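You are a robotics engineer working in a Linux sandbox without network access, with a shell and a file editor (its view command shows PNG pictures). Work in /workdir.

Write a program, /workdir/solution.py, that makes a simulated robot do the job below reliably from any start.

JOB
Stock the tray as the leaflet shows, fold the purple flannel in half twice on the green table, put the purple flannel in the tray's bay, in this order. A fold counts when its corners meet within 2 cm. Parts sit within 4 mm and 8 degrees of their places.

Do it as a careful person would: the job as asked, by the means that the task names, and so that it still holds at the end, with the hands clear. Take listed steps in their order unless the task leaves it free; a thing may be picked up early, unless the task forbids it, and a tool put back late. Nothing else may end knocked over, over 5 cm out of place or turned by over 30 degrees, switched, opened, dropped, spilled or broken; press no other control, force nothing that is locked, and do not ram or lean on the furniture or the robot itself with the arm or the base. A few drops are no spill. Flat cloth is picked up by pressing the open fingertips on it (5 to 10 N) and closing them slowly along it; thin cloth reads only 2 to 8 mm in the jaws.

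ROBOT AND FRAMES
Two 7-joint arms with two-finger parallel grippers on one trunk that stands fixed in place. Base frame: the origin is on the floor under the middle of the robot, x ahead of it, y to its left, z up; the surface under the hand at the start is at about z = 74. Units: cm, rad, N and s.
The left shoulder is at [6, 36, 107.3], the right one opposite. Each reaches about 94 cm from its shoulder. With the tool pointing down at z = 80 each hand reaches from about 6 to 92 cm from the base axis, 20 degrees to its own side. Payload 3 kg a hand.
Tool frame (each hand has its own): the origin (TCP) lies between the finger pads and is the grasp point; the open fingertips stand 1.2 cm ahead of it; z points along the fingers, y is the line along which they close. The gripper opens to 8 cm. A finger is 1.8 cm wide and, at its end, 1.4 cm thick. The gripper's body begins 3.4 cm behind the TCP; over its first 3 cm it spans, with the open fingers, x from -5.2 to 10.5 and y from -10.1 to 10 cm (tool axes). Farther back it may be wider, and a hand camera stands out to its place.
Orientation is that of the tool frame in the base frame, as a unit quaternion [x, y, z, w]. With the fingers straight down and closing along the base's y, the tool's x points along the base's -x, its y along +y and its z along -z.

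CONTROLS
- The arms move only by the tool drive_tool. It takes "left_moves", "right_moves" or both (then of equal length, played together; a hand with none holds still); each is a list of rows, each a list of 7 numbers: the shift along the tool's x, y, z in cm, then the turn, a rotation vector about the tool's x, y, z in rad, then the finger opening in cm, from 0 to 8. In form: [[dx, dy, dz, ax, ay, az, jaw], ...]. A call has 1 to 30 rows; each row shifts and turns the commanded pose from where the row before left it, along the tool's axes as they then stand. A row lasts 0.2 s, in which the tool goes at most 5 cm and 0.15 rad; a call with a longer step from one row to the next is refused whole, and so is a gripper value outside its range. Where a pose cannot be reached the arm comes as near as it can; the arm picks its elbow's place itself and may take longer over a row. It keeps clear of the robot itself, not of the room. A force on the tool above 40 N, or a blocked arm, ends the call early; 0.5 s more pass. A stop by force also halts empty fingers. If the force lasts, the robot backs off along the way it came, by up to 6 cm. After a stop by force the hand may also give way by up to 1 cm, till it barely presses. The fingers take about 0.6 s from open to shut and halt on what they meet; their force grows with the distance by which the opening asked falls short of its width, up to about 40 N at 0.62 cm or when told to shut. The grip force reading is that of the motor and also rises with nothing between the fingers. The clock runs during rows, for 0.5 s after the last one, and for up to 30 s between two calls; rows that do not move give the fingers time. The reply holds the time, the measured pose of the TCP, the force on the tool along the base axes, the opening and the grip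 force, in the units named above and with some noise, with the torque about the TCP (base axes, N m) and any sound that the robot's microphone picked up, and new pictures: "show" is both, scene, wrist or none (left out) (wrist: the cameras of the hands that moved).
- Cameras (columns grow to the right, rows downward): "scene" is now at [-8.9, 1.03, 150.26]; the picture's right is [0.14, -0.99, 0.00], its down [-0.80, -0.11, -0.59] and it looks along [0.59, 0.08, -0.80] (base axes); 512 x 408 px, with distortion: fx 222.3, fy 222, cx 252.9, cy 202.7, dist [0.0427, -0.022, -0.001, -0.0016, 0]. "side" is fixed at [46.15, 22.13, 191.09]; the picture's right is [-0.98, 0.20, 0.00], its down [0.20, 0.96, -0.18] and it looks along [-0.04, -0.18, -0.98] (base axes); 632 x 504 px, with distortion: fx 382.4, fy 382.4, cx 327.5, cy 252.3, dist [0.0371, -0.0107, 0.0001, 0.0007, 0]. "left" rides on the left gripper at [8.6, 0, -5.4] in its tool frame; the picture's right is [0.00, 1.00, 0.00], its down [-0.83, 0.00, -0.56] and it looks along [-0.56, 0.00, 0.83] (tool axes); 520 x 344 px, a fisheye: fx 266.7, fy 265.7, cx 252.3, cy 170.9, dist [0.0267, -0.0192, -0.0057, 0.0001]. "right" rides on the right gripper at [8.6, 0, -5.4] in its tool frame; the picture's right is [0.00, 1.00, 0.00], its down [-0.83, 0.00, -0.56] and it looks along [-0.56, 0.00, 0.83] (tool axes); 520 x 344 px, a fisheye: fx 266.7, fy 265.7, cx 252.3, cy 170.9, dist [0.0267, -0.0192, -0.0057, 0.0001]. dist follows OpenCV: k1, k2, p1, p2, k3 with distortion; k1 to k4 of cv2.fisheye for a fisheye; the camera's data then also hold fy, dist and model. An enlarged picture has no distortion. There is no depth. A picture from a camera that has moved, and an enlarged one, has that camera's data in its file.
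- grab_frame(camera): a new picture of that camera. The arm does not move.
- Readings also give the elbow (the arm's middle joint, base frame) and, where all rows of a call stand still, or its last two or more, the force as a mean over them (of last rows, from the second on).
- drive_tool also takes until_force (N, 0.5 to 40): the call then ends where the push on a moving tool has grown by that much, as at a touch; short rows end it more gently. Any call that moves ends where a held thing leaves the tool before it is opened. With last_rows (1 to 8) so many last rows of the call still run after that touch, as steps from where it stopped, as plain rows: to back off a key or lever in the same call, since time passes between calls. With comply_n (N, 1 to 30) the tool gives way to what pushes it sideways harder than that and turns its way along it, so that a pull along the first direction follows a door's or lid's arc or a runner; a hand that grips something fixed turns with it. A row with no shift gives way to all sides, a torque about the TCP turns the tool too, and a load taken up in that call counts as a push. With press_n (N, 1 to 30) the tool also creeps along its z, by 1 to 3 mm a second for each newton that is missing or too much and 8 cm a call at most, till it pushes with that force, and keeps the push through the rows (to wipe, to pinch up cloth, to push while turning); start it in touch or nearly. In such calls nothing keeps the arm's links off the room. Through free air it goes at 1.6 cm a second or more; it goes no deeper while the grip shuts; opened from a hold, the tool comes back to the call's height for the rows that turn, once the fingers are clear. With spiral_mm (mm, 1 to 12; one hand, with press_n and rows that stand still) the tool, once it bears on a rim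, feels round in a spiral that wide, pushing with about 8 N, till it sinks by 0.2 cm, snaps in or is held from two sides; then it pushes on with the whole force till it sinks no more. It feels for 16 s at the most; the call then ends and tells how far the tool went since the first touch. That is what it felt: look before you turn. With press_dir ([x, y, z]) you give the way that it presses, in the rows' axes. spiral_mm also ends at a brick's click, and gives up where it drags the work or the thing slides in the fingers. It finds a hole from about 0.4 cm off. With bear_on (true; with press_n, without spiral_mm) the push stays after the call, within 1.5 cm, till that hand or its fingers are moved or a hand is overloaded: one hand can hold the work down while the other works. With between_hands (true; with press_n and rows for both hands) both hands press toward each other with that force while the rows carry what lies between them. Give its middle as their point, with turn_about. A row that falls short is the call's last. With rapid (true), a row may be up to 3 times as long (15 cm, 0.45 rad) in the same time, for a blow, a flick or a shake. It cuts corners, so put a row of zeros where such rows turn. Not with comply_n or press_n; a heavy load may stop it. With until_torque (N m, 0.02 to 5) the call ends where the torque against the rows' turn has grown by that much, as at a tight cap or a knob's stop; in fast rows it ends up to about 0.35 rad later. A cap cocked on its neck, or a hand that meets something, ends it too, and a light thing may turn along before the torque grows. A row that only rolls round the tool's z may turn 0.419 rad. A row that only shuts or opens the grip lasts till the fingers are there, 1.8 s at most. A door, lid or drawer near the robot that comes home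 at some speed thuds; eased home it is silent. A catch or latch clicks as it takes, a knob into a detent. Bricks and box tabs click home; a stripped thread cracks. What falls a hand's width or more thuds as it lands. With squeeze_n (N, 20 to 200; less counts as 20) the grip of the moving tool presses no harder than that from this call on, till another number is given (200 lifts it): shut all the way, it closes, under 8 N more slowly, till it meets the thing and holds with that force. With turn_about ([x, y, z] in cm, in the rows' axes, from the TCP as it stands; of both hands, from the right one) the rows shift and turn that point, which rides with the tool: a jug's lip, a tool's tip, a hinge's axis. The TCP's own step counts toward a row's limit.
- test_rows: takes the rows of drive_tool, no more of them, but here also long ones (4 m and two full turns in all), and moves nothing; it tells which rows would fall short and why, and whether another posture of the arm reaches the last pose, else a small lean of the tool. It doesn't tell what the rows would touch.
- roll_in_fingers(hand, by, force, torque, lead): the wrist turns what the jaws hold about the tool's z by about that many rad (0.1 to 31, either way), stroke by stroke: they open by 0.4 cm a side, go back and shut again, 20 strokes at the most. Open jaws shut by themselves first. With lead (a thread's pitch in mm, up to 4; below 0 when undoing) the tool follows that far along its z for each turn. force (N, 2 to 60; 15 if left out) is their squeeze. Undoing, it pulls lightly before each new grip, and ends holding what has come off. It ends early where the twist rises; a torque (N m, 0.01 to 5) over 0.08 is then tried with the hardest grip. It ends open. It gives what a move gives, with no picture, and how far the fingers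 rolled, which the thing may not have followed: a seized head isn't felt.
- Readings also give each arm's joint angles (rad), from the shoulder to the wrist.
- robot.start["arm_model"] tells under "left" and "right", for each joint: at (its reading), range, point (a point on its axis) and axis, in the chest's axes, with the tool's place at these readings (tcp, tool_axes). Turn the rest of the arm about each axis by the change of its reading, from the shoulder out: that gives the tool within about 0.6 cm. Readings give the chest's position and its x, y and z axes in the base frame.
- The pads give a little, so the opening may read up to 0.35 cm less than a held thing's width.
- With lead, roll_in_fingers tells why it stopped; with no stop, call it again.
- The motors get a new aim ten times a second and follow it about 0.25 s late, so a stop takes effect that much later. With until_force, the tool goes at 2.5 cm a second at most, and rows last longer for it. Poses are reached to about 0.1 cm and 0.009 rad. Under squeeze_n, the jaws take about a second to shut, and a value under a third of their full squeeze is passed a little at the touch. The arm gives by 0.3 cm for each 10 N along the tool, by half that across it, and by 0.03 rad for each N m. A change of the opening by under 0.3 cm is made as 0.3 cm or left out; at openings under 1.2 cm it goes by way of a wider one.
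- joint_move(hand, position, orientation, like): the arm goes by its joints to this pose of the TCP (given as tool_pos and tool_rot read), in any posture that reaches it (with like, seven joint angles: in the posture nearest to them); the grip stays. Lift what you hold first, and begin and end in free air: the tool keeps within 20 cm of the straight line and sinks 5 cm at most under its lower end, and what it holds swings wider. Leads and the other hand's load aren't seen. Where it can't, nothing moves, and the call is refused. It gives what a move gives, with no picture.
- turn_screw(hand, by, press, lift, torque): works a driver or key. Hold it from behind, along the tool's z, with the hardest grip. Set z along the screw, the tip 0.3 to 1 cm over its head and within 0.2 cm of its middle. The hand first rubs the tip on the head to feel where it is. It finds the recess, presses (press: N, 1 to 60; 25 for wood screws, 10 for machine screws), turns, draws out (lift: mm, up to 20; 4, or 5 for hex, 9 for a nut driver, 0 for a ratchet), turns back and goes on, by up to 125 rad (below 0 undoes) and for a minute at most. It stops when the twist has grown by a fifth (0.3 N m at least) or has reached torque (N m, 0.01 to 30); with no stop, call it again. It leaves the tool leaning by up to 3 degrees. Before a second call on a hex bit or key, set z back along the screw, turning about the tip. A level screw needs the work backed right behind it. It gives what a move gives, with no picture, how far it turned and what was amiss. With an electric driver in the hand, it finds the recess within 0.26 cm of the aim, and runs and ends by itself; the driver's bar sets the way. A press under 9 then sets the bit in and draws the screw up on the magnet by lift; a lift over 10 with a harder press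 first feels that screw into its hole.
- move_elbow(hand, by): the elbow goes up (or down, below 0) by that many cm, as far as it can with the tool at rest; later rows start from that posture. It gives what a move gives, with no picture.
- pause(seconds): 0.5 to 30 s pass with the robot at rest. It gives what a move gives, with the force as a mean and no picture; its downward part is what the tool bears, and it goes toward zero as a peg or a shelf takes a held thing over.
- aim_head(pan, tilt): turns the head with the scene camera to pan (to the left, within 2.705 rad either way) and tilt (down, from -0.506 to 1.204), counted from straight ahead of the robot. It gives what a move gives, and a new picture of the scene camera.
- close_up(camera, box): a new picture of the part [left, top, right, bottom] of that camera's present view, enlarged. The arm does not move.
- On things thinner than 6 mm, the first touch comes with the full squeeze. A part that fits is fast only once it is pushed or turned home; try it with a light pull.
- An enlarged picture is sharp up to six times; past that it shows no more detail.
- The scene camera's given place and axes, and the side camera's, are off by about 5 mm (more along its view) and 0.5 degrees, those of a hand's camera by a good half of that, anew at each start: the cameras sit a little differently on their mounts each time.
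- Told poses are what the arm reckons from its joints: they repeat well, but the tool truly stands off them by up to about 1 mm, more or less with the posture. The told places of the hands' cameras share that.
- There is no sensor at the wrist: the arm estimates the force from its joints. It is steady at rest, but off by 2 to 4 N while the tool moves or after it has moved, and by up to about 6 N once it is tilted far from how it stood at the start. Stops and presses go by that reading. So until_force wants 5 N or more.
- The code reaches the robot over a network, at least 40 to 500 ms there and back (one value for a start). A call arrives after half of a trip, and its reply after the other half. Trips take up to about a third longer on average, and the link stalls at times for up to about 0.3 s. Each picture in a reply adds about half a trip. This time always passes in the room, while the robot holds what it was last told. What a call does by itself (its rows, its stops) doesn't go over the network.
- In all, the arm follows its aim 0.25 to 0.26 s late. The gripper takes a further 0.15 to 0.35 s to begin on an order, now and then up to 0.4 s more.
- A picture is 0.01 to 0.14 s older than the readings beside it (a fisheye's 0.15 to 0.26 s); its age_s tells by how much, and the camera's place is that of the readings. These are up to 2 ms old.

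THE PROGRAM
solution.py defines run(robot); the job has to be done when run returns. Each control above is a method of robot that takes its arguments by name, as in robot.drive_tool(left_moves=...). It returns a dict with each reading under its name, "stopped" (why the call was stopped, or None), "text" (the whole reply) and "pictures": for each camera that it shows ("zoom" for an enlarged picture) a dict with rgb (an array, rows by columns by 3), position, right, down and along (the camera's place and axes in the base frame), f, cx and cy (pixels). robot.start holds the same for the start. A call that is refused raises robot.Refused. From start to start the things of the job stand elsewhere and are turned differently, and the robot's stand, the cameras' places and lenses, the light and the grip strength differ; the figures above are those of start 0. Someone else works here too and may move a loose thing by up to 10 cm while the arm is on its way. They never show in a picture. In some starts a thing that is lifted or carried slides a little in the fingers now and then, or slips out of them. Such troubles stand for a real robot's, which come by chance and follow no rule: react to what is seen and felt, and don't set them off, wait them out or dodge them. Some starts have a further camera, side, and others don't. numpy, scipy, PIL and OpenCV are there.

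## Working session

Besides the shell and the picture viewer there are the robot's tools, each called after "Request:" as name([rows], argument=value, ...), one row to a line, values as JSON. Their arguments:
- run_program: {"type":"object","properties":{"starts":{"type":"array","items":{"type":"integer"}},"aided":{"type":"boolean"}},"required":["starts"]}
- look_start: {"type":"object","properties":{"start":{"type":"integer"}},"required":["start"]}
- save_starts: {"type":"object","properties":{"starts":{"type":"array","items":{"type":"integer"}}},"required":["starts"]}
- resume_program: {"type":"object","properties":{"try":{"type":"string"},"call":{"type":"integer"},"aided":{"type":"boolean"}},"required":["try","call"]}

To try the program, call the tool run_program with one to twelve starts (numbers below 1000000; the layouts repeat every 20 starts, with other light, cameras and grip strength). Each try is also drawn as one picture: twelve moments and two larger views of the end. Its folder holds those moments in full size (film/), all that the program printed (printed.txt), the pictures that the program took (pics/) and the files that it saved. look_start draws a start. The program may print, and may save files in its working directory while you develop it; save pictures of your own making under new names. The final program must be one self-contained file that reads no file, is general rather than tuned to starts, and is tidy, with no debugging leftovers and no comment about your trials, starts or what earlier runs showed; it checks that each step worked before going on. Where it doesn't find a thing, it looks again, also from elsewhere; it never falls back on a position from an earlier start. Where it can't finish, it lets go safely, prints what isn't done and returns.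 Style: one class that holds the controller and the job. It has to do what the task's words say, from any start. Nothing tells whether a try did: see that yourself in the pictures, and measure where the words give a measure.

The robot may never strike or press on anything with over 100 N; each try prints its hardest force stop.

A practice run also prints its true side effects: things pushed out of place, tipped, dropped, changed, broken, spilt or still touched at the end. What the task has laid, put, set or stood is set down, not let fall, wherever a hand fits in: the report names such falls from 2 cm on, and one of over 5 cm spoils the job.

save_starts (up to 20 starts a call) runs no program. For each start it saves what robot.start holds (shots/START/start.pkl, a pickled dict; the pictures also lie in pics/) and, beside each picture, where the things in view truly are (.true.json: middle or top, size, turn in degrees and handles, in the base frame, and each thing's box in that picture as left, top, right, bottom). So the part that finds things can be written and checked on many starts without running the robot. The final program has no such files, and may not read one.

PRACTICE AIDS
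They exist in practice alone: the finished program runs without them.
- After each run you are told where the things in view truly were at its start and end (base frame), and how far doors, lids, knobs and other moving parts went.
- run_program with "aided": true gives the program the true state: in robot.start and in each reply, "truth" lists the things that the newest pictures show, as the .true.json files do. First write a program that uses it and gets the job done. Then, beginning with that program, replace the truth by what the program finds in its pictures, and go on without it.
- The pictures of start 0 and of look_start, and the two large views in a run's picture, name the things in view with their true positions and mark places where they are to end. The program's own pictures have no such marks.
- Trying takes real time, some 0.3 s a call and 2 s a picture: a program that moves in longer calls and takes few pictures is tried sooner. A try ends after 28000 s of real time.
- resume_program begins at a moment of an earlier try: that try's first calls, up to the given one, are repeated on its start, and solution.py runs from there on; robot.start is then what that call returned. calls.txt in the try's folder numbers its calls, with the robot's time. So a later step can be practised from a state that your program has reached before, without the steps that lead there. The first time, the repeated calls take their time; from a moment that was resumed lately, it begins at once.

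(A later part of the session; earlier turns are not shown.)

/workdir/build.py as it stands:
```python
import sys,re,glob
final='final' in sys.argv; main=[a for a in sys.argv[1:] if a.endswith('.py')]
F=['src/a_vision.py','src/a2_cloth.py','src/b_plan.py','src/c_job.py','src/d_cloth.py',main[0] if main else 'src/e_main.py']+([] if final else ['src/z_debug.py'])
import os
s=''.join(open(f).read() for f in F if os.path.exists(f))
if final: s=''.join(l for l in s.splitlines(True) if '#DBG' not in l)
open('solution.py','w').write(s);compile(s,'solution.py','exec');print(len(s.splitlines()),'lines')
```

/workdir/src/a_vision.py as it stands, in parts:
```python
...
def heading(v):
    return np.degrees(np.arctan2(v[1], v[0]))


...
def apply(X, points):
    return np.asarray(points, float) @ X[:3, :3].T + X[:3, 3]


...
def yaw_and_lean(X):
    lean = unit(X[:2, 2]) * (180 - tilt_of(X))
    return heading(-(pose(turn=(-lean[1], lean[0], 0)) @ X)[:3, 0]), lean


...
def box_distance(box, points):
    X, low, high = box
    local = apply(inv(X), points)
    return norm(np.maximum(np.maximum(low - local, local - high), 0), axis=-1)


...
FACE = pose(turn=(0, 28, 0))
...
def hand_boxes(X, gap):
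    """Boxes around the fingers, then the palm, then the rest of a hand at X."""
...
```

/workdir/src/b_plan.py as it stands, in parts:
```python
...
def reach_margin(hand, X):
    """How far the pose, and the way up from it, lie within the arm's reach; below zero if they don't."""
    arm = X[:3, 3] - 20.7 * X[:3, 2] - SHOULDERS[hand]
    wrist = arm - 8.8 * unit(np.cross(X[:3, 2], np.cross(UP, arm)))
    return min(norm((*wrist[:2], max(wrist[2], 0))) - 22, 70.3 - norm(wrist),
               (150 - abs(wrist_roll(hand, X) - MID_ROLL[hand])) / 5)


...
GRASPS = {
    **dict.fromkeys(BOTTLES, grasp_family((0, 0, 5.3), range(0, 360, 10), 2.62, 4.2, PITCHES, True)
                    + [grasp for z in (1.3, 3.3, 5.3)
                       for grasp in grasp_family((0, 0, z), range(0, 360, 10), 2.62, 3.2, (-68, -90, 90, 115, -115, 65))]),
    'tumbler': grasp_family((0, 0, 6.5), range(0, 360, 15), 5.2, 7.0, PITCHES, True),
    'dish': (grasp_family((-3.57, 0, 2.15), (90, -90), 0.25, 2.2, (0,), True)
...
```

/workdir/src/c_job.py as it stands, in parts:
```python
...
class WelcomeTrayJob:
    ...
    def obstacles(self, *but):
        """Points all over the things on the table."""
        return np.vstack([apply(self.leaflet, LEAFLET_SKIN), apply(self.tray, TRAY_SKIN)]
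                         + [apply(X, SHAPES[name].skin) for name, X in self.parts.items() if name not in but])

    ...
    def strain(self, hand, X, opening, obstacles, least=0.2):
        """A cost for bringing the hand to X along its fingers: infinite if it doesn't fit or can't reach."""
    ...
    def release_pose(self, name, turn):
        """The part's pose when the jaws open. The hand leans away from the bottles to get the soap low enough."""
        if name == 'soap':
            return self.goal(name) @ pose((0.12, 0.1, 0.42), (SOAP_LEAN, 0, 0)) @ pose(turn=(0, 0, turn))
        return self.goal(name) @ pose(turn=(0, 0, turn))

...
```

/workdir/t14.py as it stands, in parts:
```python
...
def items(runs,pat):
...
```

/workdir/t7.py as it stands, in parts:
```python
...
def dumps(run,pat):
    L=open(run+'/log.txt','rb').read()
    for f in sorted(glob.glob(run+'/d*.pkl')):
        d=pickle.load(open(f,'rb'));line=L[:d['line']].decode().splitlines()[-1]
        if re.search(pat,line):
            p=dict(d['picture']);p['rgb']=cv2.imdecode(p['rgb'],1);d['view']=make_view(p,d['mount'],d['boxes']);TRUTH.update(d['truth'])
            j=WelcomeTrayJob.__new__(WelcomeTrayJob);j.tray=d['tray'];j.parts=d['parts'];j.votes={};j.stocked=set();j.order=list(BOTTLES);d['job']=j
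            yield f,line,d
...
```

```bash
cd /workdir && cat src/a_vision.py | sed -n 1,260p
```

```text
"""Stocks the welcome tray as the leaflet shows, folds the flannel twice and lays it in the tray's bay.

Lengths are in cm and angles in degrees; a pose is a 4x4 matrix, in the base frame unless said otherwise.
"""
import itertools
from types import SimpleNamespace

import cv2
import numpy as np
from numpy.linalg import inv, norm
from scipy.ndimage import gaussian_filter1d, maximum_filter1d
from scipy.optimize import linear_sum_assignment
from scipy.spatial.transform import Rotation

TABLE = 74.0
UP = np.array([0.0, 0.0, 1.0])


# ---------------------------------------------------------------- geometry

def unit(v):
    v = np.asarray(v, float)
    return v / (norm(v, axis=-1, keepdims=True) + 1e-12)


def heading(v):
    return np.degrees(np.arctan2(v[1], v[0]))


def bearing(angle):
    return np.array([np.cos(np.radians(angle)), np.sin(np.radians(angle))])


def wrap(angle, about=0.0, period=360.0):
    return (angle - about + period / 2) % period - period / 2 + about


def at(xy, z):
    """The point or points xy at the height z."""
    xy = np.asarray(xy, float)[..., :2]
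    return np.concatenate([xy, np.full(xy.shape[:-1] + (1,), z)], -1)


def grid(*axes):
    return np.stack(np.meshgrid(*axes, indexing='ij'), -1).astype(float)


def span(half, step):
    return np.arange(-round(half / step), round(half / step) + 1) * step


def pose(place=(0, 0, 0), turn=(0, 0, 0)):
    X = np.eye(4)
    X[:3, :3] = Rotation.from_rotvec(np.radians(turn)).as_matrix()
    X[:3, 3] = place
    return X


def standing(xy, yaw, z=TABLE):
    return pose(at(xy, z), (0, 0, yaw))


def apply(X, points):
    return np.asarray(points, float) @ X[:3, :3].T + X[:3, 3]


def raised(X, by):
    return pose((0, 0, by)) @ X


def tilt_of(X):
    return np.degrees(np.arccos(np.clip(X[2, 2], -1, 1)))


def apart(A, B):
    """The distance and the angle between two poses."""
    return norm(A[:3, 3] - B[:3, 3]), np.degrees(Rotation.from_matrix(A[:3, :3].T @ B[:3, :3]).magnitude())


def hand_pose(place, yaw, lean=(0, 0)):
    """Fingers down, the hand camera looking toward yaw, then the fingertips swung by the level vector lean."""
    return pose(place, (lean[1], -lean[0], 0)) @ pose(turn=(0, 0, yaw)) @ pose(turn=(0, 180, 0))


def yaw_and_lean(X):
    lean = unit(X[:2, 2]) * (180 - tilt_of(X))
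    return heading(-(pose(turn=(-lean[1], lean[0], 0)) @ X)[:3, 0]), lean


def ring(a, b, corner, z, count=32):
    """A level rectangle of half sides a and b with rounded corners; a circle when all three are equal."""
    u = bearing((np.arange(count) + 0.5) * 360 / count).T
    return at(np.sign(u) * (np.array([a, b]) - corner) + corner * u, z)


def disc(radius, z):
    return ring(radius, radius, radius, z)


def trace(corners, count, closed=True):
    """Evenly spaced points along a polygon, with their tangents."""
    corners = np.asarray(corners, float)
    if closed:
        corners = np.vstack([corners, corners[:1]])
    steps = np.diff(corners, axis=0)
    ends = np.cumsum(norm(steps, axis=1))
    way = (np.arange(count) + 0.5) / count * ends[-1]
    side = np.searchsorted(ends, way)
    tangents = unit(steps)[side]
    return corners[side + 1] - (ends[side] - way)[:, None] * tangents, tangents


def joined(lines):
    return np.vstack([line[0] for line in lines]), np.vstack([line[1] for line in lines])


def box_distance(box, points):
    X, low, high = box
    local = apply(inv(X), points)
    return norm(np.maximum(np.maximum(low - local, local - high), 0), axis=-1)


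def hidden(eye, points, boxes, margin=0.15):
    """Which points lie in or behind one of the boxes (pose, low corner, high corner), seen from eye."""
    covered = np.zeros(points.shape[:-1], bool)
    for X, low, high in boxes:
        start = apply(inv(X), eye)
        ray = apply(inv(X), points) - start + 1e-9
        a, b = (np.array(low) - margin - start) / ray, (np.array(high) + margin - start) / ray
        enter, leave = np.minimum(a, b).max(-1), np.maximum(a, b).min(-1)
        covered |= (enter < leave) & (enter < 1) & (leave > 0)
    return covered


# ---------------------------------------------------------------- the things of the job

def make_shape(pieces, rims, half, height):
    """A part: convex pieces and top rims about the middle of its foot; its long side or label points along x."""
    pieces = [np.vstack(rings) for rings in pieces]
    wall = [ring(half[0], half[1], min(half[1], 0.8 if half[0] > half[1] else 9), z, 16)
            for z in np.linspace(0, height, int(height) + 2)]
    return SimpleNamespace(pieces=pieces, rims=rims, half=half, height=height, round=half[0] == half[1],
                           low=np.array([-half[0], -half[1], 0]), high=np.array([*half, height]),
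                           middle=np.array([0, 0, height / 2]), skin=np.vstack(wall))


BOTTLE = make_shape([[disc(1.25, 0), disc(1.32, 0.1), disc(1.32, 6), disc(1, 6.7)], [disc(1, 6.7), disc(1, 8)]],
                    [disc(1, 8)], (1.33, 1.33), 8)
TUMBLER = make_shape([[disc(2.45, 0), disc(2.7, 8)]], [disc(2.7, 8), disc(2.44, 8)], (2.7, 2.7), 8)
DISH = make_shape([[ring(3.5, 2.3, 0.8, 0), ring(3.65, 2.45, 0.9, 0.25), ring(3.7, 2.5, 0.9, 2)]],
                  [ring(3.7, 2.5, 0.9, 2), ring(3.44, 2.24, 0.65, 2)], (3.7, 2.5), 2)
SOAP = make_shape([[ring(2.8 - inset, 1.8 - inset, 0.6 - inset, z) for inset, z in
                    ((0.45, 0), (0.13, 0.13), (0, 0.45), (0, 1.95), (0.13, 2.27), (0.45, 2.4))]], [], (2.8, 1.8), 2.4)
BOTTLES = ('yellow', 'black', 'pink', 'green')
SHAPES = {**dict.fromkeys(BOTTLES, BOTTLE), 'tumbler': TUMBLER, 'dish': DISH, 'soap': SOAP}
LABEL_ARC, LABEL_RADIUS, LABEL_LOW, LABEL_HIGH = 75, 1.35, 2.5, 5.5

# The tray's frame lies under its middle, with x from the front to the back and the bottles' holes toward +y.
FLOOR, DECK, WALL = 0.6, 2.2, 2.8
HOLES = [(x, 15.1) for x in (-8.1, -2.7, 2.7, 8.1)]
TUMBLER_HOLE, RECESS, BAY = (5.2, 8.1), (-5.0, 8.12), (0.0, -7.15)
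TRAY_EDGES = joined(
    [trace(disc(1.43, DECK) + at(hole, 0), 20) for hole in HOLES]
    + [trace(disc(2.6, DECK) + at(TUMBLER_HOLE, 0), 32),
       trace(ring(3.82, 2.64, 0, 1.4, 4) + at(RECESS, 0), 28),
       trace(at([(-10.9, 17.9), (10.9, 17.9), (10.9, 4)], DECK), 28, closed=False),
       trace(at([(-11, 3), (-11, -18), (11, -18), (11, 3)], WALL), 45, closed=False),
       trace(at([(-10.45, -17), (-10.45, 3.05), (10, 3.05)], WALL), 28, closed=False),
       trace(at([(-10.9, 12.4), (0, 12.4), (0, 3.8)], DECK), 28, closed=False)])
TRAY_BLOCKS = (((-11, 12.4, 0), (11, 18, DECK)), ((0, 3, 0), (11, 12.4, DECK)), ((-11, 3, 0), (0, 12.4, 1.4)))
TRAY_SKIN = np.vstack([trace(at([(-11, 3.4), (-11, -18), (11, -18), (11, 3.4)], WALL), 90)[0],
                       at(grid(span(11, 1), np.arange(13, 18.5)), DECK).reshape(-1, 3),
                       at(grid(np.arange(12), np.arange(4, 13)), DECK).reshape(-1, 3),
                       at(grid(np.arange(-11, 0), np.arange(4, 13)), 1.4).reshape(-1, 3)])

# The leaflet's frame lies at the middle of its foot, with x toward its back; FACE turns that frame into its face.
FACE = pose(turn=(0, 28, 0))
FACE_HALF, FACE_HEIGHT = 21.0, 29.8
FACE_CORNERS = apply(FACE, [(0, FACE_HALF, 0), (0, -FACE_HALF, 0), (0, -FACE_HALF, FACE_HEIGHT),
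                            (0, FACE_HALF, FACE_HEIGHT)])
LEAFLET_SKIN = apply(FACE, grid([0], span(FACE_HALF, 1.5), np.linspace(0, FACE_HEIGHT, 21)).reshape(-1, 3))

SIDE = 30.0
OUTLINE_STEP = 0.2

# Mean and spread of log(red / green), log(blue / green) and log(brightness), each taken relative to the table's.
COLOURS = {
    'table': ((0, 0, -0.1), (0.04, 0.05, 0.45)),
    'yellow': ((0.26, -0.9, 0.15), (0.07, 0.25, 0.4)),
    'black': ((0.07, 0.06, -1.25), (0.07, 0.1, 0.4)),
    'pink': ((0.5, 0.18, 0.15), (0.15, 0.08, 0.35)),
    'green': ((-0.45, -0.38, -0.35), (0.17, 0.13, 0.45)),
    'tumbler': ((-0.35, 0.35, -0.6), (0.22, 0.16, 0.8)),
    'dish': ((0.11, 0.08, 0.25), (0.04, 0.05, 0.3)),
    'soap': ((0.19, -0.12, 0.35), (0.04, 0.06, 0.28)),
    'wood': ((0.35, -0.4, -0.1), (0.09, 0.14, 0.55)),
    'flannel': ((0.38, 0.6, -0.5), (0.12, 0.17, 0.7)),
    'floor': ((0.6, -0.08, -0.6), (0.12, 0.1, 0.45)),
}
TABLE_COLOUR = np.array([-0.11, -0.15, 5.0], np.float32)


def hand_boxes(X, gap):
    """Boxes around the fingers, then the palm, then the rest of a hand at X."""
    boxes = []
    for wide, thick, near, far in ((0.95, 1.5, -0.6, 1.2), (1.05, 2.1, -1.8, -0.6), (1.1, 2.7, -3.4, -1.8)):
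        boxes.append((X, (-wide, gap / 2, near), (wide, gap / 2 + thick, far)))
        boxes.append((X, (-wide, -gap / 2 - thick, near), (wide, -gap / 2, far)))
    return boxes + [(X, (-3.2, -10.2, -12), (3.2, 10.2, -3.4)), (X, (-5.2, -5, -22), (5.2, 5, -3.4)),
                    (X, (0, -5, -12), (10.5, 5, -3.4))]


# ---------------------------------------------------------------- pictures

def log_colour(rgb):
    level = np.log(np.asarray(rgb, np.float32) + 6)
    return np.stack([level[..., 0] - level[..., 1], level[..., 2] - level[..., 1], level.max(-1)], -1)


def relative_colour(view):
    """The picture's colours relative to that of the green table, which takes the camera's cast out."""
    colour = log_colour(cv2.GaussianBlur(view.rgb, (0, 0), 0.6))
    points = at(grid(np.arange(35, 100), np.arange(-70, 60)), TABLE)
    on_table = sample(colour, project(view, points))[in_sight(view, points)]
    table = TABLE_COLOUR
    for colours, width in ((on_table, (0.1, 0.22, 0.9)), (on_table, (0.05, 0.08, 0.6)), (colour, (0.04, 0.07, 0.5))):
        green = colours[(abs(colours - table) < width).all(-1)]
        if len(green) > 100:
            table = np.median(green, axis=0)
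    return colour - table


def colour_maps(colour):
    """For each colour of the job, how likely each pixel is to show it."""
    odds = {name: np.exp(-0.5 * (((colour - np.float32(mean)) / np.float32(spread)) ** 2).sum(-1))
            for name, (mean, spread) in COLOURS.items()}
    total = sum(odds.values()) + 0.003
    return {name: odd / total for name, odd in odds.items()}


def make_view(picture, mount, boxes=()):
    """mount is the camera's true offset and turn from its told place; boxes are what stands in its way."""
    rgb = np.ascontiguousarray(picture['rgb'], np.uint8)
    view = SimpleNamespace(picture=picture, rgb=rgb, mount=mount, boxes=list(boxes),
                           tone=cv2.GaussianBlur(np.sqrt(rgb.astype(np.float32) / 255 + 0.01), (0, 0), 0.8))
    view.eye = camera_frame(view)[0]
    view.colour = relative_colour(view)
    view.colours = colour_maps(view.colour)
    return view


def camera_frame(view):
    told = np.array([view.picture[axis] for axis in ('right', 'down', 'along')], float)
    return view.picture['position'] + view.mount[:3] @ told, pose(turn=view.mount[3:])[:3, :3] @ told


def project(view, points):
    eye, axes = camera_frame(view)
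    x, y, z = np.moveaxis((np.asarray(points, float) - eye) @ axes.T, -1, 0)
    lens = view.picture
```

```bash
cd /workdir && cat t18.py | head -40; cat mk.py; ls *.py | tr '\n' ' '; awk '/^dish/{p=1} /^FINAL/{p=0} p' runs/030_start76/log.txt | cut -c1-130 | sed -n 38,130p | grep -v "held\|tray 0"
```

```text
# dry test of plans for fallen parts
from t7 import *
import json,time
def log(*a): pass
def job_for(k):
    T={t['name']:t for f in glob.glob(f'shots/{k}/pics/*.true.json')+glob.glob(f'shots/{k+100}/pics/*.true.json') for t in json.load(open(f))['things']}
    j=WelcomeTrayJob.__new__(WelcomeTrayJob);tr=T['welcome tray'];j.tray=standing(tr['centre'],tr['yaw']+90);j.order=list(BOTTLES);j.votes={};j.stocked=set()
    L=T.get('leaflet') or dict(centre=j.tray[:3,3]+(23,12,0),yaw=-90);j.leaflet=standing(np.array(L['centre'][:2])-7*bearing(L['yaw']+90),L['yaw']+90)
    j.parts={n:standing(T[NM[n]]['centre'],T[NM[n]]['yaw']+(-90 if n in BOTTLES else 90)) for n in SHAPES if NM[n] in T}
    fl=np.array(T['purple flannel']['centre'][:2])
    spots=apply(j.tray,at(grid((-19,-10,0),np.arange(-37,38,9.0)).reshape(-1,2),0))
    j.spare_spots=[s for s in spots if norm(s[:2]-fl)>17 and (abs(apply(inv(j.tray),s)[:2])>(15,22)).any() and all(norm(X[:2,3]-s[:2])>5 for X in j.parts.values())]
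    j.reading={'left_tool_pos':[50,30,95],'left_tool_rot':[0,1,0,0]}
    return j
if __name__=='__main__':
    rng=np.random.default_rng(1);res=[]
    for n in range(int(sys.argv[2])):
        j=job_for(n%20);order=list(SHAPES);name=rng.choice(BOTTLES) if sys.argv[1]=='bottle' else sys.argv[1]
        if name not in j.parts: continue
        for o in order[:order.index(name)]: j.parts[o]=j.goal(o);j.stocked.add(o)
        a,b=j.parts[name][:2,3],j.goal(name)[:2,3]
        for _ in range(200):
            xy=a+(b-a)*rng.random()+rng.normal(0,2.5,2);z=j.ground(name,xy);P=resting_poses(SHAPES[name],xy,z,True);X=P[rng.integers(len(P))]
            if all(j.ground(name,p[:2])==z for p in apply(X,SHAPES[name].skin)) and box_distance((X,SHAPES[name].low-(0,0,0),SHAPES[name].high),j.obstacles(name)[j.obstacles(name)[:,2]>z+.1]).min()>.1 and xy[0]>j.tray[0,3]-24: break
        j.parts[name]=X;seq=[];t=time.process_time();np0=len(j.picks(name))
        for step in range(4):
            p=j.plan(name,None)
            if p is None: seq.append('NONE(%d picks)'%len(j.picks(name)));break
            if p.spot is None: seq.append('ok');break
            seq.append('%d%s'%(p.grasp.pitch,'L' if tilt_of(p.spot)>80 else ''));j.parts[name]=p.spot
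        res.append(seq[-1]=='ok')
        if not res[-1] or len(sys.argv)>3: print(n%20,name,'rel',apply(inv(j.tray),at(xy,0))[:2].round(0),'cap %.0f'%heading(X[:2,2]),seq,'%.1fs'%(time.process_time()-t))
    print(np.mean(res))
# python3 mk.py runs/X main.py : dev build with the state of that run embedded
import sys,pickle,glob,subprocess,numpy as np
D=[pickle.load(open(f,'rb')) for f in sorted(glob.glob(sys.argv[1]+'/d*.pkl'))]
subprocess.run(['python3','build.py',sys.argv[2]])
M={}
for d in D:
    if d['picture'].get('model')=='fisheye':
        h=min(d['tool'],key=lambda h:np.linalg.norm(d['tool'][h][:3,3]-d['picture']['position']));M[h]=d['mount'].tolist()
d=[d for d in D if d['name']=='cloth'][0] if any(d['name']=='cloth' for d in D) else D[-1]
S=dict(tray=d['tray'].tolist(),mounts=M,face=d['boxes'][-1][0].tolist(),parts={k:v.tolist() for k,v in d['parts'].items()})
open('solution.py','a').write('''
STATE = %r
def restore(job):
    job.tray = np.array(STATE['tray']); job.leaflet = np.array(STATE['face']) @ inv(FACE)
    for k, v in STATE['mounts'].items(): job.mounts[k][:] = v
    job.parts = {k: np.array(v) for k, v in STATE['parts'].items()}; job.stocked = set(job.parts)
    job.order = sorted(BOTTLES, key=lambda n: job.parts[n][0, 3])
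    job.front, job.right = job.tray[0, 3] - 26, job.tray[1, 3] - 101
    for h in SHOULDERS: job.jaw[h] = 0.0 if job.gap(h) < 1.5 else job.gap(h)
'''%S)
base.py build.py cam.py cv.py dv.py e1.py e10.py e11.py e12.py e2.py e3.py e4.py e5.py e6.py e7.py e8.py e9.py ed.py fitlib.py g1.py g2.py g3.py g4.py g5.py ga.py gb.py gc.py gd.py ge.py gf.py ik.py m.py m_cloth.py m_exp.py m_lay.py m_top.py mk.py mont.py p1.py p2.py p3.py p4.py p5.py p6.py p7.py p8.py p9.py solution.py summ.py t1.py t10.py t11.py t12.py t13.py t14.py t15.py t16.py t17.py t18.py t19.py t2.py t20.py t21.py t22.py t23.py t24.py t25.py t26.py t3.py t4.py t5.py t6.py t7.py t8.py t9.py tt.py   SHORT [1.83 0.74] [array([42.1 , 34.86, 76.42])]
  down (0.15, -0.2) above 1.48 [0.0, 1.2, -0.5]
  down (0, 0) above 0.00 [0.4, 1.4, 0.3]
  sight dish 0.89 E[ 0.03 -0.02  0.  ] y1 t0/0
  check [  4.94 -15.31   0.  ] turn -59.7 doubt 0
dish t 365.9
  plan cost 8.2 pitch 0 yaw 31 place yaw 90
  sight dish 0.90 E[ 0.04 -0.04  0.  ] y1 t0/0
  grip 0.23 30.6
  SHORT [1.55 0.84] [array([41.93, 35.02, 76.44])]
  down (0, 0) above 1.19 [-0.1, 0.5, -0.6]
  SHORT [1.81 0.16] [array([41.93, 35.15, 76.44])]
  down (-0.13, 0) above 1.46 [0.6, 1.0, -0.8]
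  SHORT [1.34 0.63] [array([41.93, 34.89, 76.44])]
  down (0.13, 0) above 0.99 [0.9, 0.1, -0.1]
  SHORT [1.5 0.6] [array([41.92, 35.01, 76.46])]
  down (0, 0) above 1.15 [0.5, 1.4, -1.5]
  SHORT [1.55 0.46] [array([41.79, 35.  , 76.46])]
  down (0, 0.13) above 1.20 [1.2, 0.8, -0.9]
  SHORT [1.14 0.64] [array([42.05, 35.01, 76.46])]
  down (0, -0.13) above 0.79 [0.5, -0.5, -0.4]
  SHORT [1.16 0.87] [array([41.92, 35.27, 76.46])]
  down (-0.26, 0) above 0.80 [-0.2, 1.5, -1.4]
  SHORT [1.61 0.82] [array([41.92, 34.75, 76.46])]
  down (0.26, 0) above 1.26 [0.5, 0.2, -0.7]
  SHORT [1.61 0.44] [array([41.91, 35.03, 76.4 ])]
  down (0, 0) above 1.26 [0.8, -0.4, -0.9]
  SHORT [1.38 0.75] [array([41.71, 35.18, 76.4 ])]
  down (-0.15, 0.2) above 1.03 [0.6, 1.2, -0.9]
  SHORT [1.38 0.4 ] [array([42.11, 35.19, 76.4 ])]
  down (-0.15, -0.2) above 1.03 [-0.2, 0.6, -1.2]
  SHORT [1.36 0.8 ] [array([41.71, 34.88, 76.4 ])]
  down (0.15, 0.2) above 1.01 [1.3, 0.6, -1.6]
  SHORT [1.36 0.95] [array([42.11, 34.89, 76.4 ])]
  down (0.15, -0.2) above 1.01 [1.0, 1.0, -0.9]
  down (0, 0) above -0.07 [0.2, 1.0, -0.5]
  sight dish 0.92 E[ 0.07 -0.01  0.  ] y-0 t0/0
  check [  4.97 -15.29   0.  ] turn -59.6 doubt 0
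dish t 449.0
  plan cost 8.2 pitch 0 yaw 31 place yaw 90
  sight dish 0.88 E[ 0.01 -0.    0.  ] y-0 t0/0
  grip 0.23 30.8
  SHORT [1.36 0.51] [array([41.9 , 35.04, 76.38])]
  down (0, 0) above 1.01 [0.0, 1.1, -1.4]
  SHORT [1.34 0.39] [array([41.9 , 35.17, 76.38])]
  down (-0.13, 0) above 0.99 [0.2, 0.1, -0.3]
  SHORT [1.35 0.51] [array([41.9 , 34.91, 76.38])]
  down (0.13, 0) above 1.00 [0.1, 0.6, -1.5]
  SHORT [1.58 0.67] [array([41.91, 35.03, 76.42])]
  down (0, 0) above 1.23 [0.2, 1.6, -1.1]
  SHORT [1.58 0.21] [array([41.78, 35.03, 76.42])]
  down (0, 0.13) above 1.23 [0.9, 0.5, -1.3]
  SHORT [1.21 0.63] [array([42.04, 35.03, 76.42])]
  down (0, -0.13) above 0.86 [0.4, 1.5, -1.3]
  SHORT [1.38 0.77] [array([41.9 , 35.29, 76.42])]
  down (-0.26, 0) above 1.03 [0.8, 0.2, -0.5]
  SHORT [1.55 0.52] [array([41.91, 34.77, 76.42])]
  down (0.26, 0) above 1.20 [0.6, 0.7, -1.4]
  SHORT [1.58 0.64] [array([41.92, 35.01, 76.41])]
  down (0, 0) above 1.22 [-0.3, 0.1, -1.2]
  SHORT [1.69 0.29] [array([41.71, 35.16, 76.41])]
  down (-0.15, 0.2) above 1.34 [-0.1, -0.4, -1.2]
  SHORT [1.4  0.81] [array([42.11, 35.17, 76.41])]
  down (-0.15, -0.2) above 1.04 [1.6, 0.1, -1.5]
  SHORT [1.8  0.35] [array([41.72, 34.86, 76.41])]
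  down (0.15, 0.2) above 1.45 [0.5, 0.8, -1.0]
  SHORT [1.55 0.53] [array([42.12, 34.87, 76.41])]
  down (0.15, -0.2) above 1.20 [0.0, 1.1, -0.3]
  down (0, 0) above 0.01 [0.3, 1.0, -0.3]
  sight dish 0.91 E[0.01 0.   0.  ] y0 t0/0
  check [  4.91 -15.28   0.  ] turn -59.7 doubt 0
dish t 532.0
  plan cost 8.2 pitch 0 yaw 30 place yaw 90
  sight dish 0.92 E[ 0.03 -0.03  0.  ] y0 t0/0
  grip 0.23 31.1
```

```bash
cd /workdir && for d in runs/*_start{20,40,60,35,55,36,56}; do [ -f $d/log.txt ] && { echo "== $d"; awk '/^dish/{p=1} /^soap/{p=0} p' $d/log.txt | grep -E "plan|check" | cut -c1-100 | tail -3; }; done 2>/dev/null; diff <(cat src_bak3/b_plan.py) src/b_plan.py; ls -d src*; diff src_bak3/c_job.py src/c_job.py | head -80
```

```text
== runs/017_start20
== runs/019_start20
== runs/020_start20
  check [  4.93 -15.33   0.  ] turn 59.8
  plan cost 0.4 pitch 0 yaw -30 spot
  check [  4.97 -15.28   0.  ] turn 59.8
== runs/024_start40
  plan cost 9.2 pitch 0 yaw 129 place yaw 90
  check [ 0.06 -0.01  0.  ] turn 0.2
== runs/025_start60
  plan cost 0.5 pitch 0 yaw -51 place yaw -90
  plan cost 0.6 pitch 0 yaw -48 place yaw -90
  check [-0.09  0.03  0.  ] turn -0.0 doubt 0
== runs/023_start35
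  plan cost 0.4 pitch 0 yaw -30 spot
  plan cost 0.4 pitch 0 yaw -30 spot
  check [  4.92 -15.28   0.  ] turn 59.7
== runs/025_start55
  check [  4.94 -15.14   0.  ] turn 30.1 doubt 0
  plan cost 0.5 pitch 0 yaw -59 place yaw -90
  check [-0.01  0.11  0.  ] turn -0.3 doubt 0
== runs/023_start36
  plan cost 8.0 pitch 0 yaw -22 place yaw -90
  check [0.06 0.13 0.  ] turn -0.4
== runs/025_start56
  plan cost 0.8 pitch 0 yaw -22 place yaw -90
  check [-0.01  0.09  0.  ] turn -0.1 doubt 0
11a12,13
> ROUNDS = 40
> SOAP_LEAN = 9.5
src
src_bak1
src_bak2
src_bak3
22c22
<         self.laid = False
---
>         self.laid = self.brought = self.thin_pinch = False
255c255,256
<         return (abs(apply(inv(self.tray) @ X, SHAPES[name].skin)[:, :2]) < (11.3, 18.3)).all(1).any()
---
>         """Whether the part is at a wall of the tray or on its deck."""
>         return norm(apply(inv(self.tray) @ X, SHAPES[name].skin)[:, None, :2] - TRAY_SKIN[:, :2], axis=-1).min() < 1
383c384
<             return self.goal(name) @ pose((0.15, 0.2, 3.32 - GRASPS[name][0].pose[2, 3]), (9.5, 0, 0)) @ pose(turn=(0, 0, turn))
---
>             return self.goal(name) @ pose((0.12, 0.1, 0.42), (SOAP_LEAN, 0, 0)) @ pose(turn=(0, 0, turn))
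592c593,613
<     def in_place(self, name):
---
>     def slide(self, X, shift):
>         """Presses the left hand's shut fingertips on what lies just under X and slides it by the level shift."""
>         if self.travel('left', X @ HOVER, 0) and self.move('left', [X], step=1.5, until_force=8):
>             self.move('left', [self.tool('left')], rest=10, press_n=6)
>             log('  slide', shift, 'down %.2f' % (X[2, 3] - self.tool('left')[2, 3]), self.reading['left_ft_force'])  #DBG
>             self.move('left', [pose(at(shift, 0)) @ self.tool('left')], step=0.1 + norm(shift) / 10, rest=2, press_n=6)
>         self.move('left', [self.tool('left') @ HOVER], step=2.5, rest=2)
> 
>     def centre_soap(self):
>         """Slides the soap, which has some play in the dish, to the dish's middle."""
>         for _ in range(3):
>             shift = self.goal('soap')[:3, 3] - self.parts['soap'][:3, 3]
>             if not 0.2 < norm(shift) < 1:
>                 return
>             self.slide(pose(-shift) @ self.goal('soap') @ pose((0, 0.9, 4.2), (SOAP_LEAN, 0, 0))
>                        @ hand_pose((0, 0, 0), 0), shift[:2])
>             view = self.look_down('left', self.parts['soap'][:3, 3], 22)
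>             self.sight_tray(view)
>             self.sight('soap', view)
> 
>     def in_place(self, name, label=True):
595,596c616,618
<         turn = 0 if name == 'tumbler' else wrap(heading(offset[:, 0]), 0, 360 if name in BOTTLES else 180)
<         doubt = 10 + label_turn(self.votes[name])[1] if name in self.votes else 0
---
>         turn, doubt = wrap(heading(offset[:, 0]), 0, 180) * (not SHAPES[name].round), 0
>         if label and name in self.votes:
>             turn, doubt = heading(offset[:, 0]), label_turn(self.votes[name])[1]
623a646,647
>         if name == 'soap':
>             self.centre_soap()
671,672c695,696
<                 self.votes = {}
<                 doubted = {name for name in doubted if not (self.sight(name, view) and self.in_place(name))}
---
>                 doubted = {name for name in doubted if not (self.sight(name, view) and self.in_place(name, False))}
>         self.votes = {}
```

```bash
cd /workdir && cat t7.py | head -30; diff src_bak2/c_job.py src_bak3/c_job.py | head -150; diff src_bak2/a_vision.py src/a_vision.py | head -60
```

```text
import sys,glob,pickle,re,os
os.makedirs('/tmp/w',exist_ok=True);S=open('solution.py').read();os.chdir('/tmp/w');exec(S);os.chdir('/workdir')
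def log(*a): print(*a)
def dump(*a,**k): pass
def dumps(run,pat):
    L=open(run+'/log.txt','rb').read()
    for f in sorted(glob.glob(run+'/d*.pkl')):
        d=pickle.load(open(f,'rb'));line=L[:d['line']].decode().splitlines()[-1]
        if re.search(pat,line):
            p=dict(d['picture']);p['rgb']=cv2.imdecode(p['rgb'],1);d['view']=make_view(p,d['mount'],d['boxes']);TRUTH.update(d['truth'])
            j=WelcomeTrayJob.__new__(WelcomeTrayJob);j.tray=d['tray'];j.parts=d['parts'];j.votes={};j.stocked=set();j.order=list(BOTTLES);d['job']=j
            yield f,line,d
if __name__=='__main__':
  for k in (29,31,32):
    n=0
    for f,line,d in dumps(f'runs/021_start{k}','sight (dish|soap) 0.[678]|tray 0.[0-6]'):
        j=d['job'];n+=1
        if n>7:break
        print(f[-8:],line[:60],'->',end='')
        if d['name']=='tray':
            j.sight_tray(d['view'],[(d['tool']['left'],(-3,-2,-1),(3,2,2.4))] if 'soap' not in j.parts else [])
        else:
            if apart(j.parts[d['name']],j.goal(d['name']))[0]<2: j.parts[d['name']]=j.goal(d['name'])
            j.sight(d['name'],d['view'])
19,20c19,21
<         self.front = self.right = self.flannel = self.dragged = None
<         self.areas = []
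---
>         self.front = self.right = self.flannel = None
>         self.dragged = SimpleNamespace(tip=np.zeros(2), inward=np.zeros(2))
>         self.area = self.idle = 0
440,441c440,441
<     contrast = (paper - bare).max(1)
<     vote = np.clip(2 * contrast / max(0.07, 0.55 * np.percentile(contrast[seen], 90)) - 2, -1, 1) * seen
---
>     contrast = (paper - bare).max(1) + 0.6 * np.ptp(np.log(paper / bare), axis=1)
>     vote = np.clip(2 * contrast / max(0.1, 0.5 * np.percentile(contrast[seen], 90)) - 2, -1, 1) * seen
```

```bash
cd /workdir && cat > t27.py <<'E'
from t7 import *
for k in (75,80,76):
    L=[(f,l,d) for f,l,d in dumps(f'runs/030_start{k}','sight dish 0.9')]
    f,l,d=L[-1];j=d['job'];j.leaflet=d['boxes'][-1][0]@inv(FACE)
    print(k,'tray',j.tray[:3,3],heading(j.tray[:,0]),{n:apply(inv(j.tray),X[:3,3]).round(1).tolist() for n,X in j.parts.items()})
    ob=j.obstacles('dish')
    for g in GRASPS['dish']:
        if g.final:
            end=j.release_pose('dish',0)@g.pose
            boxes=hand_boxes(end,g.width+1)
            near=np.vstack([ob+b*end[:3,2] for b in (0,2.5,5,7.5)])
            print('  yaw %.0f'%yaw_and_lean(inv(j.tray)@end)[0],end[:3,3],'reach %.1f'%reach_margin('left',end),np.array([box_distance(b,near).min() for b in boxes]), j.strain('left',end,g.width+1,ob,0.1))
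E
python3 t27.py; grep -n "off = \|off < " src_bak1/c_job.py src_bak2/c_job.py src/c_job.py | cut -c1-170
```

```text
75 tray [55.5  11.97 74.  ] 0.22386223517765474 {'yellow': [-8.1, 15.1, 0.6], 'black': [-2.7, 15.1, 0.6], 'pink': [2.7, 15.1, 0.6], 'green': [8.1, 15.1, 0.6], 'tumbler': [5.2, 8.1, 0.6], 'soap': [-1.2, -24.5, 0.0], 'dish': [-0.0, -7.2, 0.6]}
  yaw 90 [46.89 20.05 76.75] reach -1.3 [0.15 0.15 1.95 1.95 3.15 3.15 0.92 0.48 3.35] inf
  yaw -90 [46.89 20.05 76.75] reach 13.1 [0.15 0.15 1.95 1.95 3.15 3.15 0.92 0.48 0.  ] inf
  yaw 90 [54.03 20.08 76.75] reach -0.7 [0.15 0.   1.95 1.15 3.12 0.66 0.   0.   0.  ] inf
  yaw -90 [54.03 20.08 76.75] reach 19.8 [0.   0.15 1.15 1.95 0.66 3.12 0.   0.   0.  ] inf
80 tray [55.42 17.   74.  ] 0.4265401743466829 {'soap': [-15.1, -36.8, 0.0], 'yellow': [-8.1, 15.1, 0.6], 'pink': [2.7, 15.1, 0.6], 'green': [8.1, 15.1, 0.6], 'black': [-2.7, 15.1, 0.6], 'tumbler': [5.2, 8.1, 0.6], 'dish': [-0.1, -7.2, 0.6]}
  yaw 90 [46.79 25.06 76.75] reach -0.1 [0.15 0.15 1.95 1.95 3.15 3.15 0.92 0.48 3.35] inf
  yaw -90 [46.79 25.06 76.75] reach 11.4 [0.15 0.15 1.95 1.95 3.15 3.15 0.92 0.48 0.  ] inf
  yaw 90 [53.93 25.11 76.75] reach 0.4 [0.15 0.   1.95 1.15 3.12 0.66 0.   0.   0.  ] inf
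  yaw -90 [53.93 25.11 76.75] reach 18.4 [0.   0.15 1.15 1.95 0.66 3.12 0.   0.   0.  ] inf
76 tray [50.47 27.06 74.  ] 0.22874698142596886 {'soap': [-18.8, -25.4, 0.0], 'black': [-2.7, 15.1, 0.6], 'pink': [2.7, 15.1, 0.6], 'yellow': [-8.1, 15.1, 0.6], 'green': [8.1, 15.1, 0.6], 'tumbler': [5.2, 8.1, 0.6], 'dish': [-0.1, -7.2, 0.6]}
  yaw 90 [41.87 35.15 76.75] reach 2.7 [0.15 0.15 1.95 1.95 3.15 3.15 0.92 0.48 3.35] 7.569088021404179
  yaw -90 [41.87 35.15 76.75] reach 5.1 [0.15 0.15 1.95 1.95 3.15 3.15 0.92 0.48 0.  ] inf
  yaw 90 [49.01 35.18 76.75] reach 2.7 [0.15 0.   1.95 1.15 3.12 0.66 0.   0.   0.  ] inf
  yaw -90 [49.01 35.18 76.75] reach 12.2 [0.   0.15 1.15 1.95 0.66 3.12 0.   0.   0.  ] inf
src_bak1/c_job.py:364:                off = abs(abs(yaw) - 35) if name in BOTTLES else abs(yaw) if name == 'tumbler' else 0
src_bak1/c_job.py:365:                if off < 70:
src_bak2/c_job.py:411:            off = abs(yaw - 35) + 50 * (yaw < 20) if name in BOTTLES else yaw if name == 'tumbler' else 0
src_bak2/c_job.py:412:            if off < 90:
src/c_job.py:413:            off = abs(yaw - 35) + 50 * (yaw < 20) if name in BOTTLES else yaw if name == 'tumbler' else 0
src/c_job.py:414:            if off < 90:
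```

```bash
cd /workdir && ls runs/025_start60 | grep -v pkl; grep -n -A9 "^def hand_boxes" src_bak1/a_vision.py | tail -4; ls -la --time-style=full-iso src_bak*/a_vision.py runs/025_start60/log.txt runs/024_start40/log.txt runs/026*/log.txt | cut -c30-; awk '/^dish/{p=1} /^soap/{p=0} p' runs/025_start60/log.txt | cut -c1-110 | tail -12; grep -c . runs/025_start60/log.txt; grep -E "^(yellow|black|pink|green|tumbler|dish|soap) t" runs/025_start60/log.txt | tr '\n' ' '
```

```text
calls.txt
film
film.png
log.txt
pics
printed.txt
solution.py
209-    return boxes + [(X, (-3.2, -10.2, -12), (3.2, 10.2, -3.4)), (X, (-5.2, -5, -22), (5.2, 5, -3.4)),
210-                    (X, (0, -5, -12), (10.5, 5, -3.4))]
211-
212-
0 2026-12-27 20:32:02.574946468 +0000 runs/024_start40/log.txt
7 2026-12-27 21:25:05.239062792 +0000 runs/025_start60/log.txt
0 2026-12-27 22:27:53.979200536 +0000 runs/026_start62/log.txt
1 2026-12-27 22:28:37.491202127 +0000 runs/026_start63/log.txt
5 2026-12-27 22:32:18.583210207 +0000 runs/026_start64/log.txt
2 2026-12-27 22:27:03.579198694 +0000 runs/026_start65/log.txt
8 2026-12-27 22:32:39.231210962 +0000 runs/026_start66/log.txt
6 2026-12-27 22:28:29.967201852 +0000 runs/026_start67/log.txt
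3 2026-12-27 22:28:56.675202828 +0000 runs/026_start68/log.txt
0 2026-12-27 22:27:41.619200085 +0000 runs/026_start69/log.txt
8 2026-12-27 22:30:43.427206729 +0000 runs/026_start70/log.txt
7 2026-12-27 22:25:56.743196251 +0000 runs/026_start71/log.txt
5 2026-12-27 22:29:13.015203425 +0000 runs/026_start72/log.txt
9 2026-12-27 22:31:41.171208840 +0000 runs/026_start73/log.txt
6 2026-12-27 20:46:41.249260494 +0000 src_bak1/a_vision.py
6 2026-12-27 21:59:12.755689124 +0000 src_bak2/a_vision.py
8 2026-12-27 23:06:22.853900642 +0000 src_bak3/a_vision.py
  tray 0.60 E[0.1  0.16 0.  ] y1 t0/0
  tray 0.83 E[0.02 0.15 0.  ] y1 t0/0
  held 0.76 0.84 0.71 dev [-0.02  0.03  0.03][ 0.  0. -0.] E[-0.05 -0.09  0.  ] y1 t1/1
  tray 0.40 E[0.01 0.18 0.  ] y0 t0/0
  tray 0.84 E[0.01 0.17 0.  ] y1 t0/0
  held 0.77 0.85 0.85 dev [-0.01  0.02 -0.01][ 0.  0. -0.] E[-0.05 -0.01  0.02] y1 t0/1
  tray 0.40 E[0.04 0.17 0.  ] y0 t0/0
  tray 0.84 E[0.02 0.17 0.  ] y1 t0/0
  down (0, 0) above 0.03 [1.0, 0.1, -0.1]
  tray 0.89 E[0.03 0.16 0.  ] y0 t0/0
  sight dish 0.92 E[-0.03  0.07  0.  ] y0 t0/0
  check [-0.09  0.03  0.  ] turn -0.0 doubt 0
263
yellow t 36.1 black t 82.7 pink t 111.2 green t 149.8 yellow t 190.7 yellow t 219.3 tumbler t 244.3 dish t 268.0 dish t 278.9 soap t 319.0 soap t 338.8 soap t 370.4 
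```

```bash
cd /workdir && grep -n -A9 "^def hand_boxes" runs/025_start60/solution.py | tail -4;  grep -n -A12 "def strain" runs/025_start60/solution.py; grep -n -B1 -A5 "^    'dish'" runs/025_start60/solution.py | tail -8; grep -n "^RECESS\|^TUMBLER_HOLE\|^HOLES" runs/025_start60/solution.py
```

```text
209-    return boxes + [(X, (-3.2, -10.2, -12), (3.2, 10.2, -3.4)), (X, (-5.2, -5, -22), (5.2, 5, -3.4)),
210-                    (X, (0, -5, -12), (10.5, 5, -3.4))]
211-
212-
1110:    def strain(self, hand, X, opening, obstacles, least=0.2):
1111-        """A cost for bringing the hand to X along its fingers: infinite if it doesn't fit or can't reach."""
1112-        reach = min(reach_margin(hand, X), reach_margin(hand, X @ HOVER))
1113-        boxes = hand_boxes(X, opening)
1114-        if reach < 0 or corners_of(boxes)[:, 2].min() < TABLE + 0.1:
1115-            return np.inf
1116-        near = obstacles[norm(obstacles - X[:3, 3], axis=1) < 28]
1117-        near = np.vstack([near + back * X[:3, 2] for back in (0, 2.5, 5, 7.5)] + [[(0, 0, 0)]])
1118-        room = np.array([box_distance(box, near).min() for box in boxes])
1119-        if room.min() < least:
1120-            return np.inf
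1121-        return 1 / room[:6].min() + 0.3 / room[6:].min() + 1 / (reach + 1)
1122-
--
727-    'tumbler': grasp_family((0, 0, 6.5), range(0, 360, 15), 5.2, 7.0, PITCHES, True),
728:    'dish': (grasp_family((-3.57, 0, 2.15), (90, -90), 0.25, 2.2, (0,), True)
729-             + grasp_family((3.57, 0, 2.15), (90, -90), 0.25, 2.2, (0,), True)
730-             + grasp_family((-3.57, 0, 2.3), (90, -90), 0.25, 2.2, (-22, 22))
731-             + grasp_family((3.57, 0, 2.3), (90, -90), 0.25, 2.2, (-22, 22))
732-             + grasp_family((0, 0, 1.8), (0, 180), 4.95, 6.6, PITCHES[:4])),
733-    'soap': (grasp_family((0, 0, 2.9), (0, 180), 3.52, 5.2, (0,), True)
160:HOLES = [(x, 15.1) for x in (-8.1, -2.7, 2.7, 8.1)]
161:TUMBLER_HOLE, RECESS, BAY = (5.2, 8.1), (-5.0, 8.12), (0.0, -7.15)
```

```bash
cd /workdir && diff <(sed -n '/^class Welcome/,/handling the flannel/p' runs/025_start60/solution.py) <(sed -n '/^class Welcome/,$p' src/c_job.py) | grep -v "^---" | cut -c1-170 | head -120
```

```text
15,17c15,18
<         self.front = self.right = self.flannel = self.dragged = None
<         self.areas = []
<         self.laid = False
>         self.front = self.right = self.flannel = None
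>         self.dragged = SimpleNamespace(tip=np.zeros(2), inward=np.zeros(2))
>         self.area = self.idle = 0
>         self.laid = self.brought = self.thin_pinch = False
164,168c165,168
<     def obstacles(self, but=None, loose=False):
<         """Points all over the things on the table; with loose, not those of the tray and what is stocked in it."""
<         points = [apply(self.leaflet, LEAFLET_SKIN)] + [apply(self.tray, TRAY_SKIN)] * (not loose)
<         return np.vstack(points + [apply(X, SHAPES[name].skin) for name, X in self.parts.items()
<                                    if name != but and not (loose and name in self.stocked)])
>     def obstacles(self, *but):
>         """Points all over the things on the table."""
>         return np.vstack([apply(self.leaflet, LEAFLET_SKIN), apply(self.tray, TRAY_SKIN)]
>                          + [apply(X, SHAPES[name].skin) for name, X in self.parts.items() if name not in but])
243c243
<         if close and 0.4 < merit < 0.85 and (abs(apply(inv(self.tray), at(xy, 0))[:2]) < (15, 22)).all():
>         if close and 0.4 < merit < 0.85 and self.touches_tray(name, X):
249a250,253
>     def touches_tray(self, name, X):
>         """Whether the part is at a wall of the tray or on its deck."""
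>         return norm(apply(inv(self.tray) @ X, SHAPES[name].skin)[:, None, :2] - TRAY_SKIN[:, :2], axis=-1).min() < 1
> 
280c284
<             X = fit_flat([view], part_lines(BOTTLE, True), X, (4, 3, 2), (0.2, 0.2, 5), boxes)[0]
>             X = fit_flat([view], part_lines(BOTTLE, True), X, (4, 3, 2), (0.2, 0.2, 1.5), boxes)[0]
376c380
<             return self.goal(name) @ pose((0, 0.15, 3.32 - GRASPS[name][0].pose[2, 3]), (9.5, 0, 0)) @ pose(turn=(0, 0, turn))
>             return self.goal(name) @ pose((0.12, 0.1, 0.42), (SOAP_LEAN, 0, 0)) @ pose(turn=(0, 0, turn))
379c383
<     def picks(self, name):
>     def picks(self, name, *without):
381c385
<         X, obstacles, picks = self.parts[name], self.obstacles(name), []
>         X, obstacles, picks = self.parts[name], self.obstacles(name, *without), []
383c387,388
<             if tilt_of(X @ grasp.pose) > 140 and (grasp.width > 1 or tilt_of(X) < UPRIGHT):
>             if (tilt_of(X @ grasp.pose) > 140 and (grasp.width > 1 or tilt_of(X) < UPRIGHT)
>                     and (abs((X @ grasp.pose)[2, 1]) < 0.09 or not SHAPES[name].round or tilt_of(X) < 45)):
386a392
>                 cost += 2 * (grasp.opening < grasp.width + 1)
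391c397,400
<         """A grasp that takes the part to its place or else to a spare spot, where it can be gripped anew."""
>         """A grasp that takes the part to its place or else to a spare spot, where it can be gripped anew.
> 
>         aside is None, or the place that the part only has to be taken away from.
>         """
393c402
<         finals = [pick for pick in picks if pick[1].final and not aside and tilt_of(self.parts[name]) < UPRIGHT]
>         finals = [pick for pick in picks if pick[1].final and aside is None and tilt_of(self.parts[name]) < UPRIGHT]
395c404
<         obstacles = self.obstacles(name) if SHAPES[name].round else self.obstacles(name, loose=True)
>         obstacles = self.obstacles(name)
405,406c414,415
<             for cost, grasp in picks[:6]:
<                 cost_there, spot = self.spare_pose(name, grasp)
>             for cost, grasp in picks[:8]:
>                 cost_there, spot = self.spare_pose(name, grasp, aside)
410c419
<     def spare_pose(self, name, grasp):
>     def spare_pose(self, name, grasp, aside=None):
419c428,429
<         spots = [spot for spot in spots if norm(obstacles[:, :2] - spot[1][:2], axis=1).min() > 7]
>         spots = [(off_bay, spot) for off_bay, spot in spots if norm(obstacles[:, :2] - spot[:2], axis=1).min() > 7
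>                  and (aside is None or norm(spot - aside) > 17)]
462c472,475
<             if plan is not None and (plan.spot is None or attempt > 0):
>             if (plan is not None and plan.spot is None and attempt in (1, 2) and name in self.votes
>                     and 7 < label_turn(self.votes[name])[1] < 25):
>                 self.look_at_label(name, plan.grasp)
>             elif plan is not None and (plan.spot is None or attempt > 0):
469a483,488
>     def look_at_label(self, name, grasp):
>         """Looks from further round the bottle, where an edge of the label shows."""
>         poses = [self.parts[name] @ pose(turn=(0, 0, turn)) @ grasp.pose @ HOVER for turn in (-35, 35)]
>         self.travel('left', max(poses, key=lambda X: reach_margin('left', X)))
>         self.sight(name, self.look('left'))
> 
570c589,609
<     def in_place(self, name):
>     def slide(self, X, shift):
>         """Presses the left hand's shut fingertips on what lies just under X and slides it by the level shift."""
>         if self.travel('left', X @ HOVER, 0) and self.move('left', [X], step=1.5, until_force=8):
>             self.move('left', [self.tool('left')], rest=10, press_n=6)
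>             log('  slide', shift, 'down %.2f' % (X[2, 3] - self.tool('left')[2, 3]), self.reading['left_ft_force'])  #DBG
>             self.move('left', [pose(at(shift, 0)) @ self.tool('left')], step=0.1 + norm(shift) / 10, rest=2, press_n=6)
>         self.move('left', [self.tool('left') @ HOVER], step=2.5, rest=2)
> 
>     def centre_soap(self):
>         """Slides the soap, which has some play in the dish, to the dish's middle."""
>         for _ in range(3):
>             shift = self.goal('soap')[:3, 3] - self.parts['soap'][:3, 3]
>             if not 0.2 < norm(shift) < 1:
>                 return
>             self.slide(pose(-shift) @ self.goal('soap') @ pose((0, 0.9, 4.2), (SOAP_LEAN, 0, 0))
>                        @ hand_pose((0, 0, 0), 0), shift[:2])
>             view = self.look_down('left', self.parts['soap'][:3, 3], 22)
>             self.sight_tray(view)
>             self.sight('soap', view)
> 
>     def in_place(self, name, label=True):
573,574c612,614
<         turn = 0 if name == 'tumbler' else wrap(heading(offset[:, 0]), 0, 360 if name in BOTTLES else 180)
<         doubt = 10 + label_turn(self.votes[name])[1] if name in self.votes else 0
>         turn, doubt = wrap(heading(offset[:, 0]), 0, 180) * (not SHAPES[name].round), 0
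>         if label and name in self.votes:
>             turn, doubt = heading(offset[:, 0]), label_turn(self.votes[name])[1]
579c619
<     def stock_part(self, name, aside=False):
>     def stock_part(self, name, aside=None):
583,584c623,624
<         if plan is None and not aside and self.tries[name] > 1:
<             self.make_room(name)
>         if plan is None and aside is None and name in self.parts and self.tries[name] > 1 and self.make_room(name):
>             plan = self.approach(name, aside)
601a642,643
>         if name == 'soap':
```

```bash
cd /workdir && for d in runs/02[2-6]_start* runs/030*; do [ -f $d/log.txt ] && { echo -n "${d#runs/}: "; awk '/^dish/{p=1} /^soap|^FINAL/{p=0} p' $d/log.txt | grep -E "place yaw|down|STOP|SHORT" | sed -E 's/.*place yaw/Y/; s/ *down \(.*\) above//; s/\[.*, (.*)\]/F\1/' | cut -c1-16| tail -3 | tr '\n' ' '; echo; }; done 2>/dev/null | awk 'NF>1' | paste - - | column -t -s$'\t'
```

```text
bash: column: command not found
```

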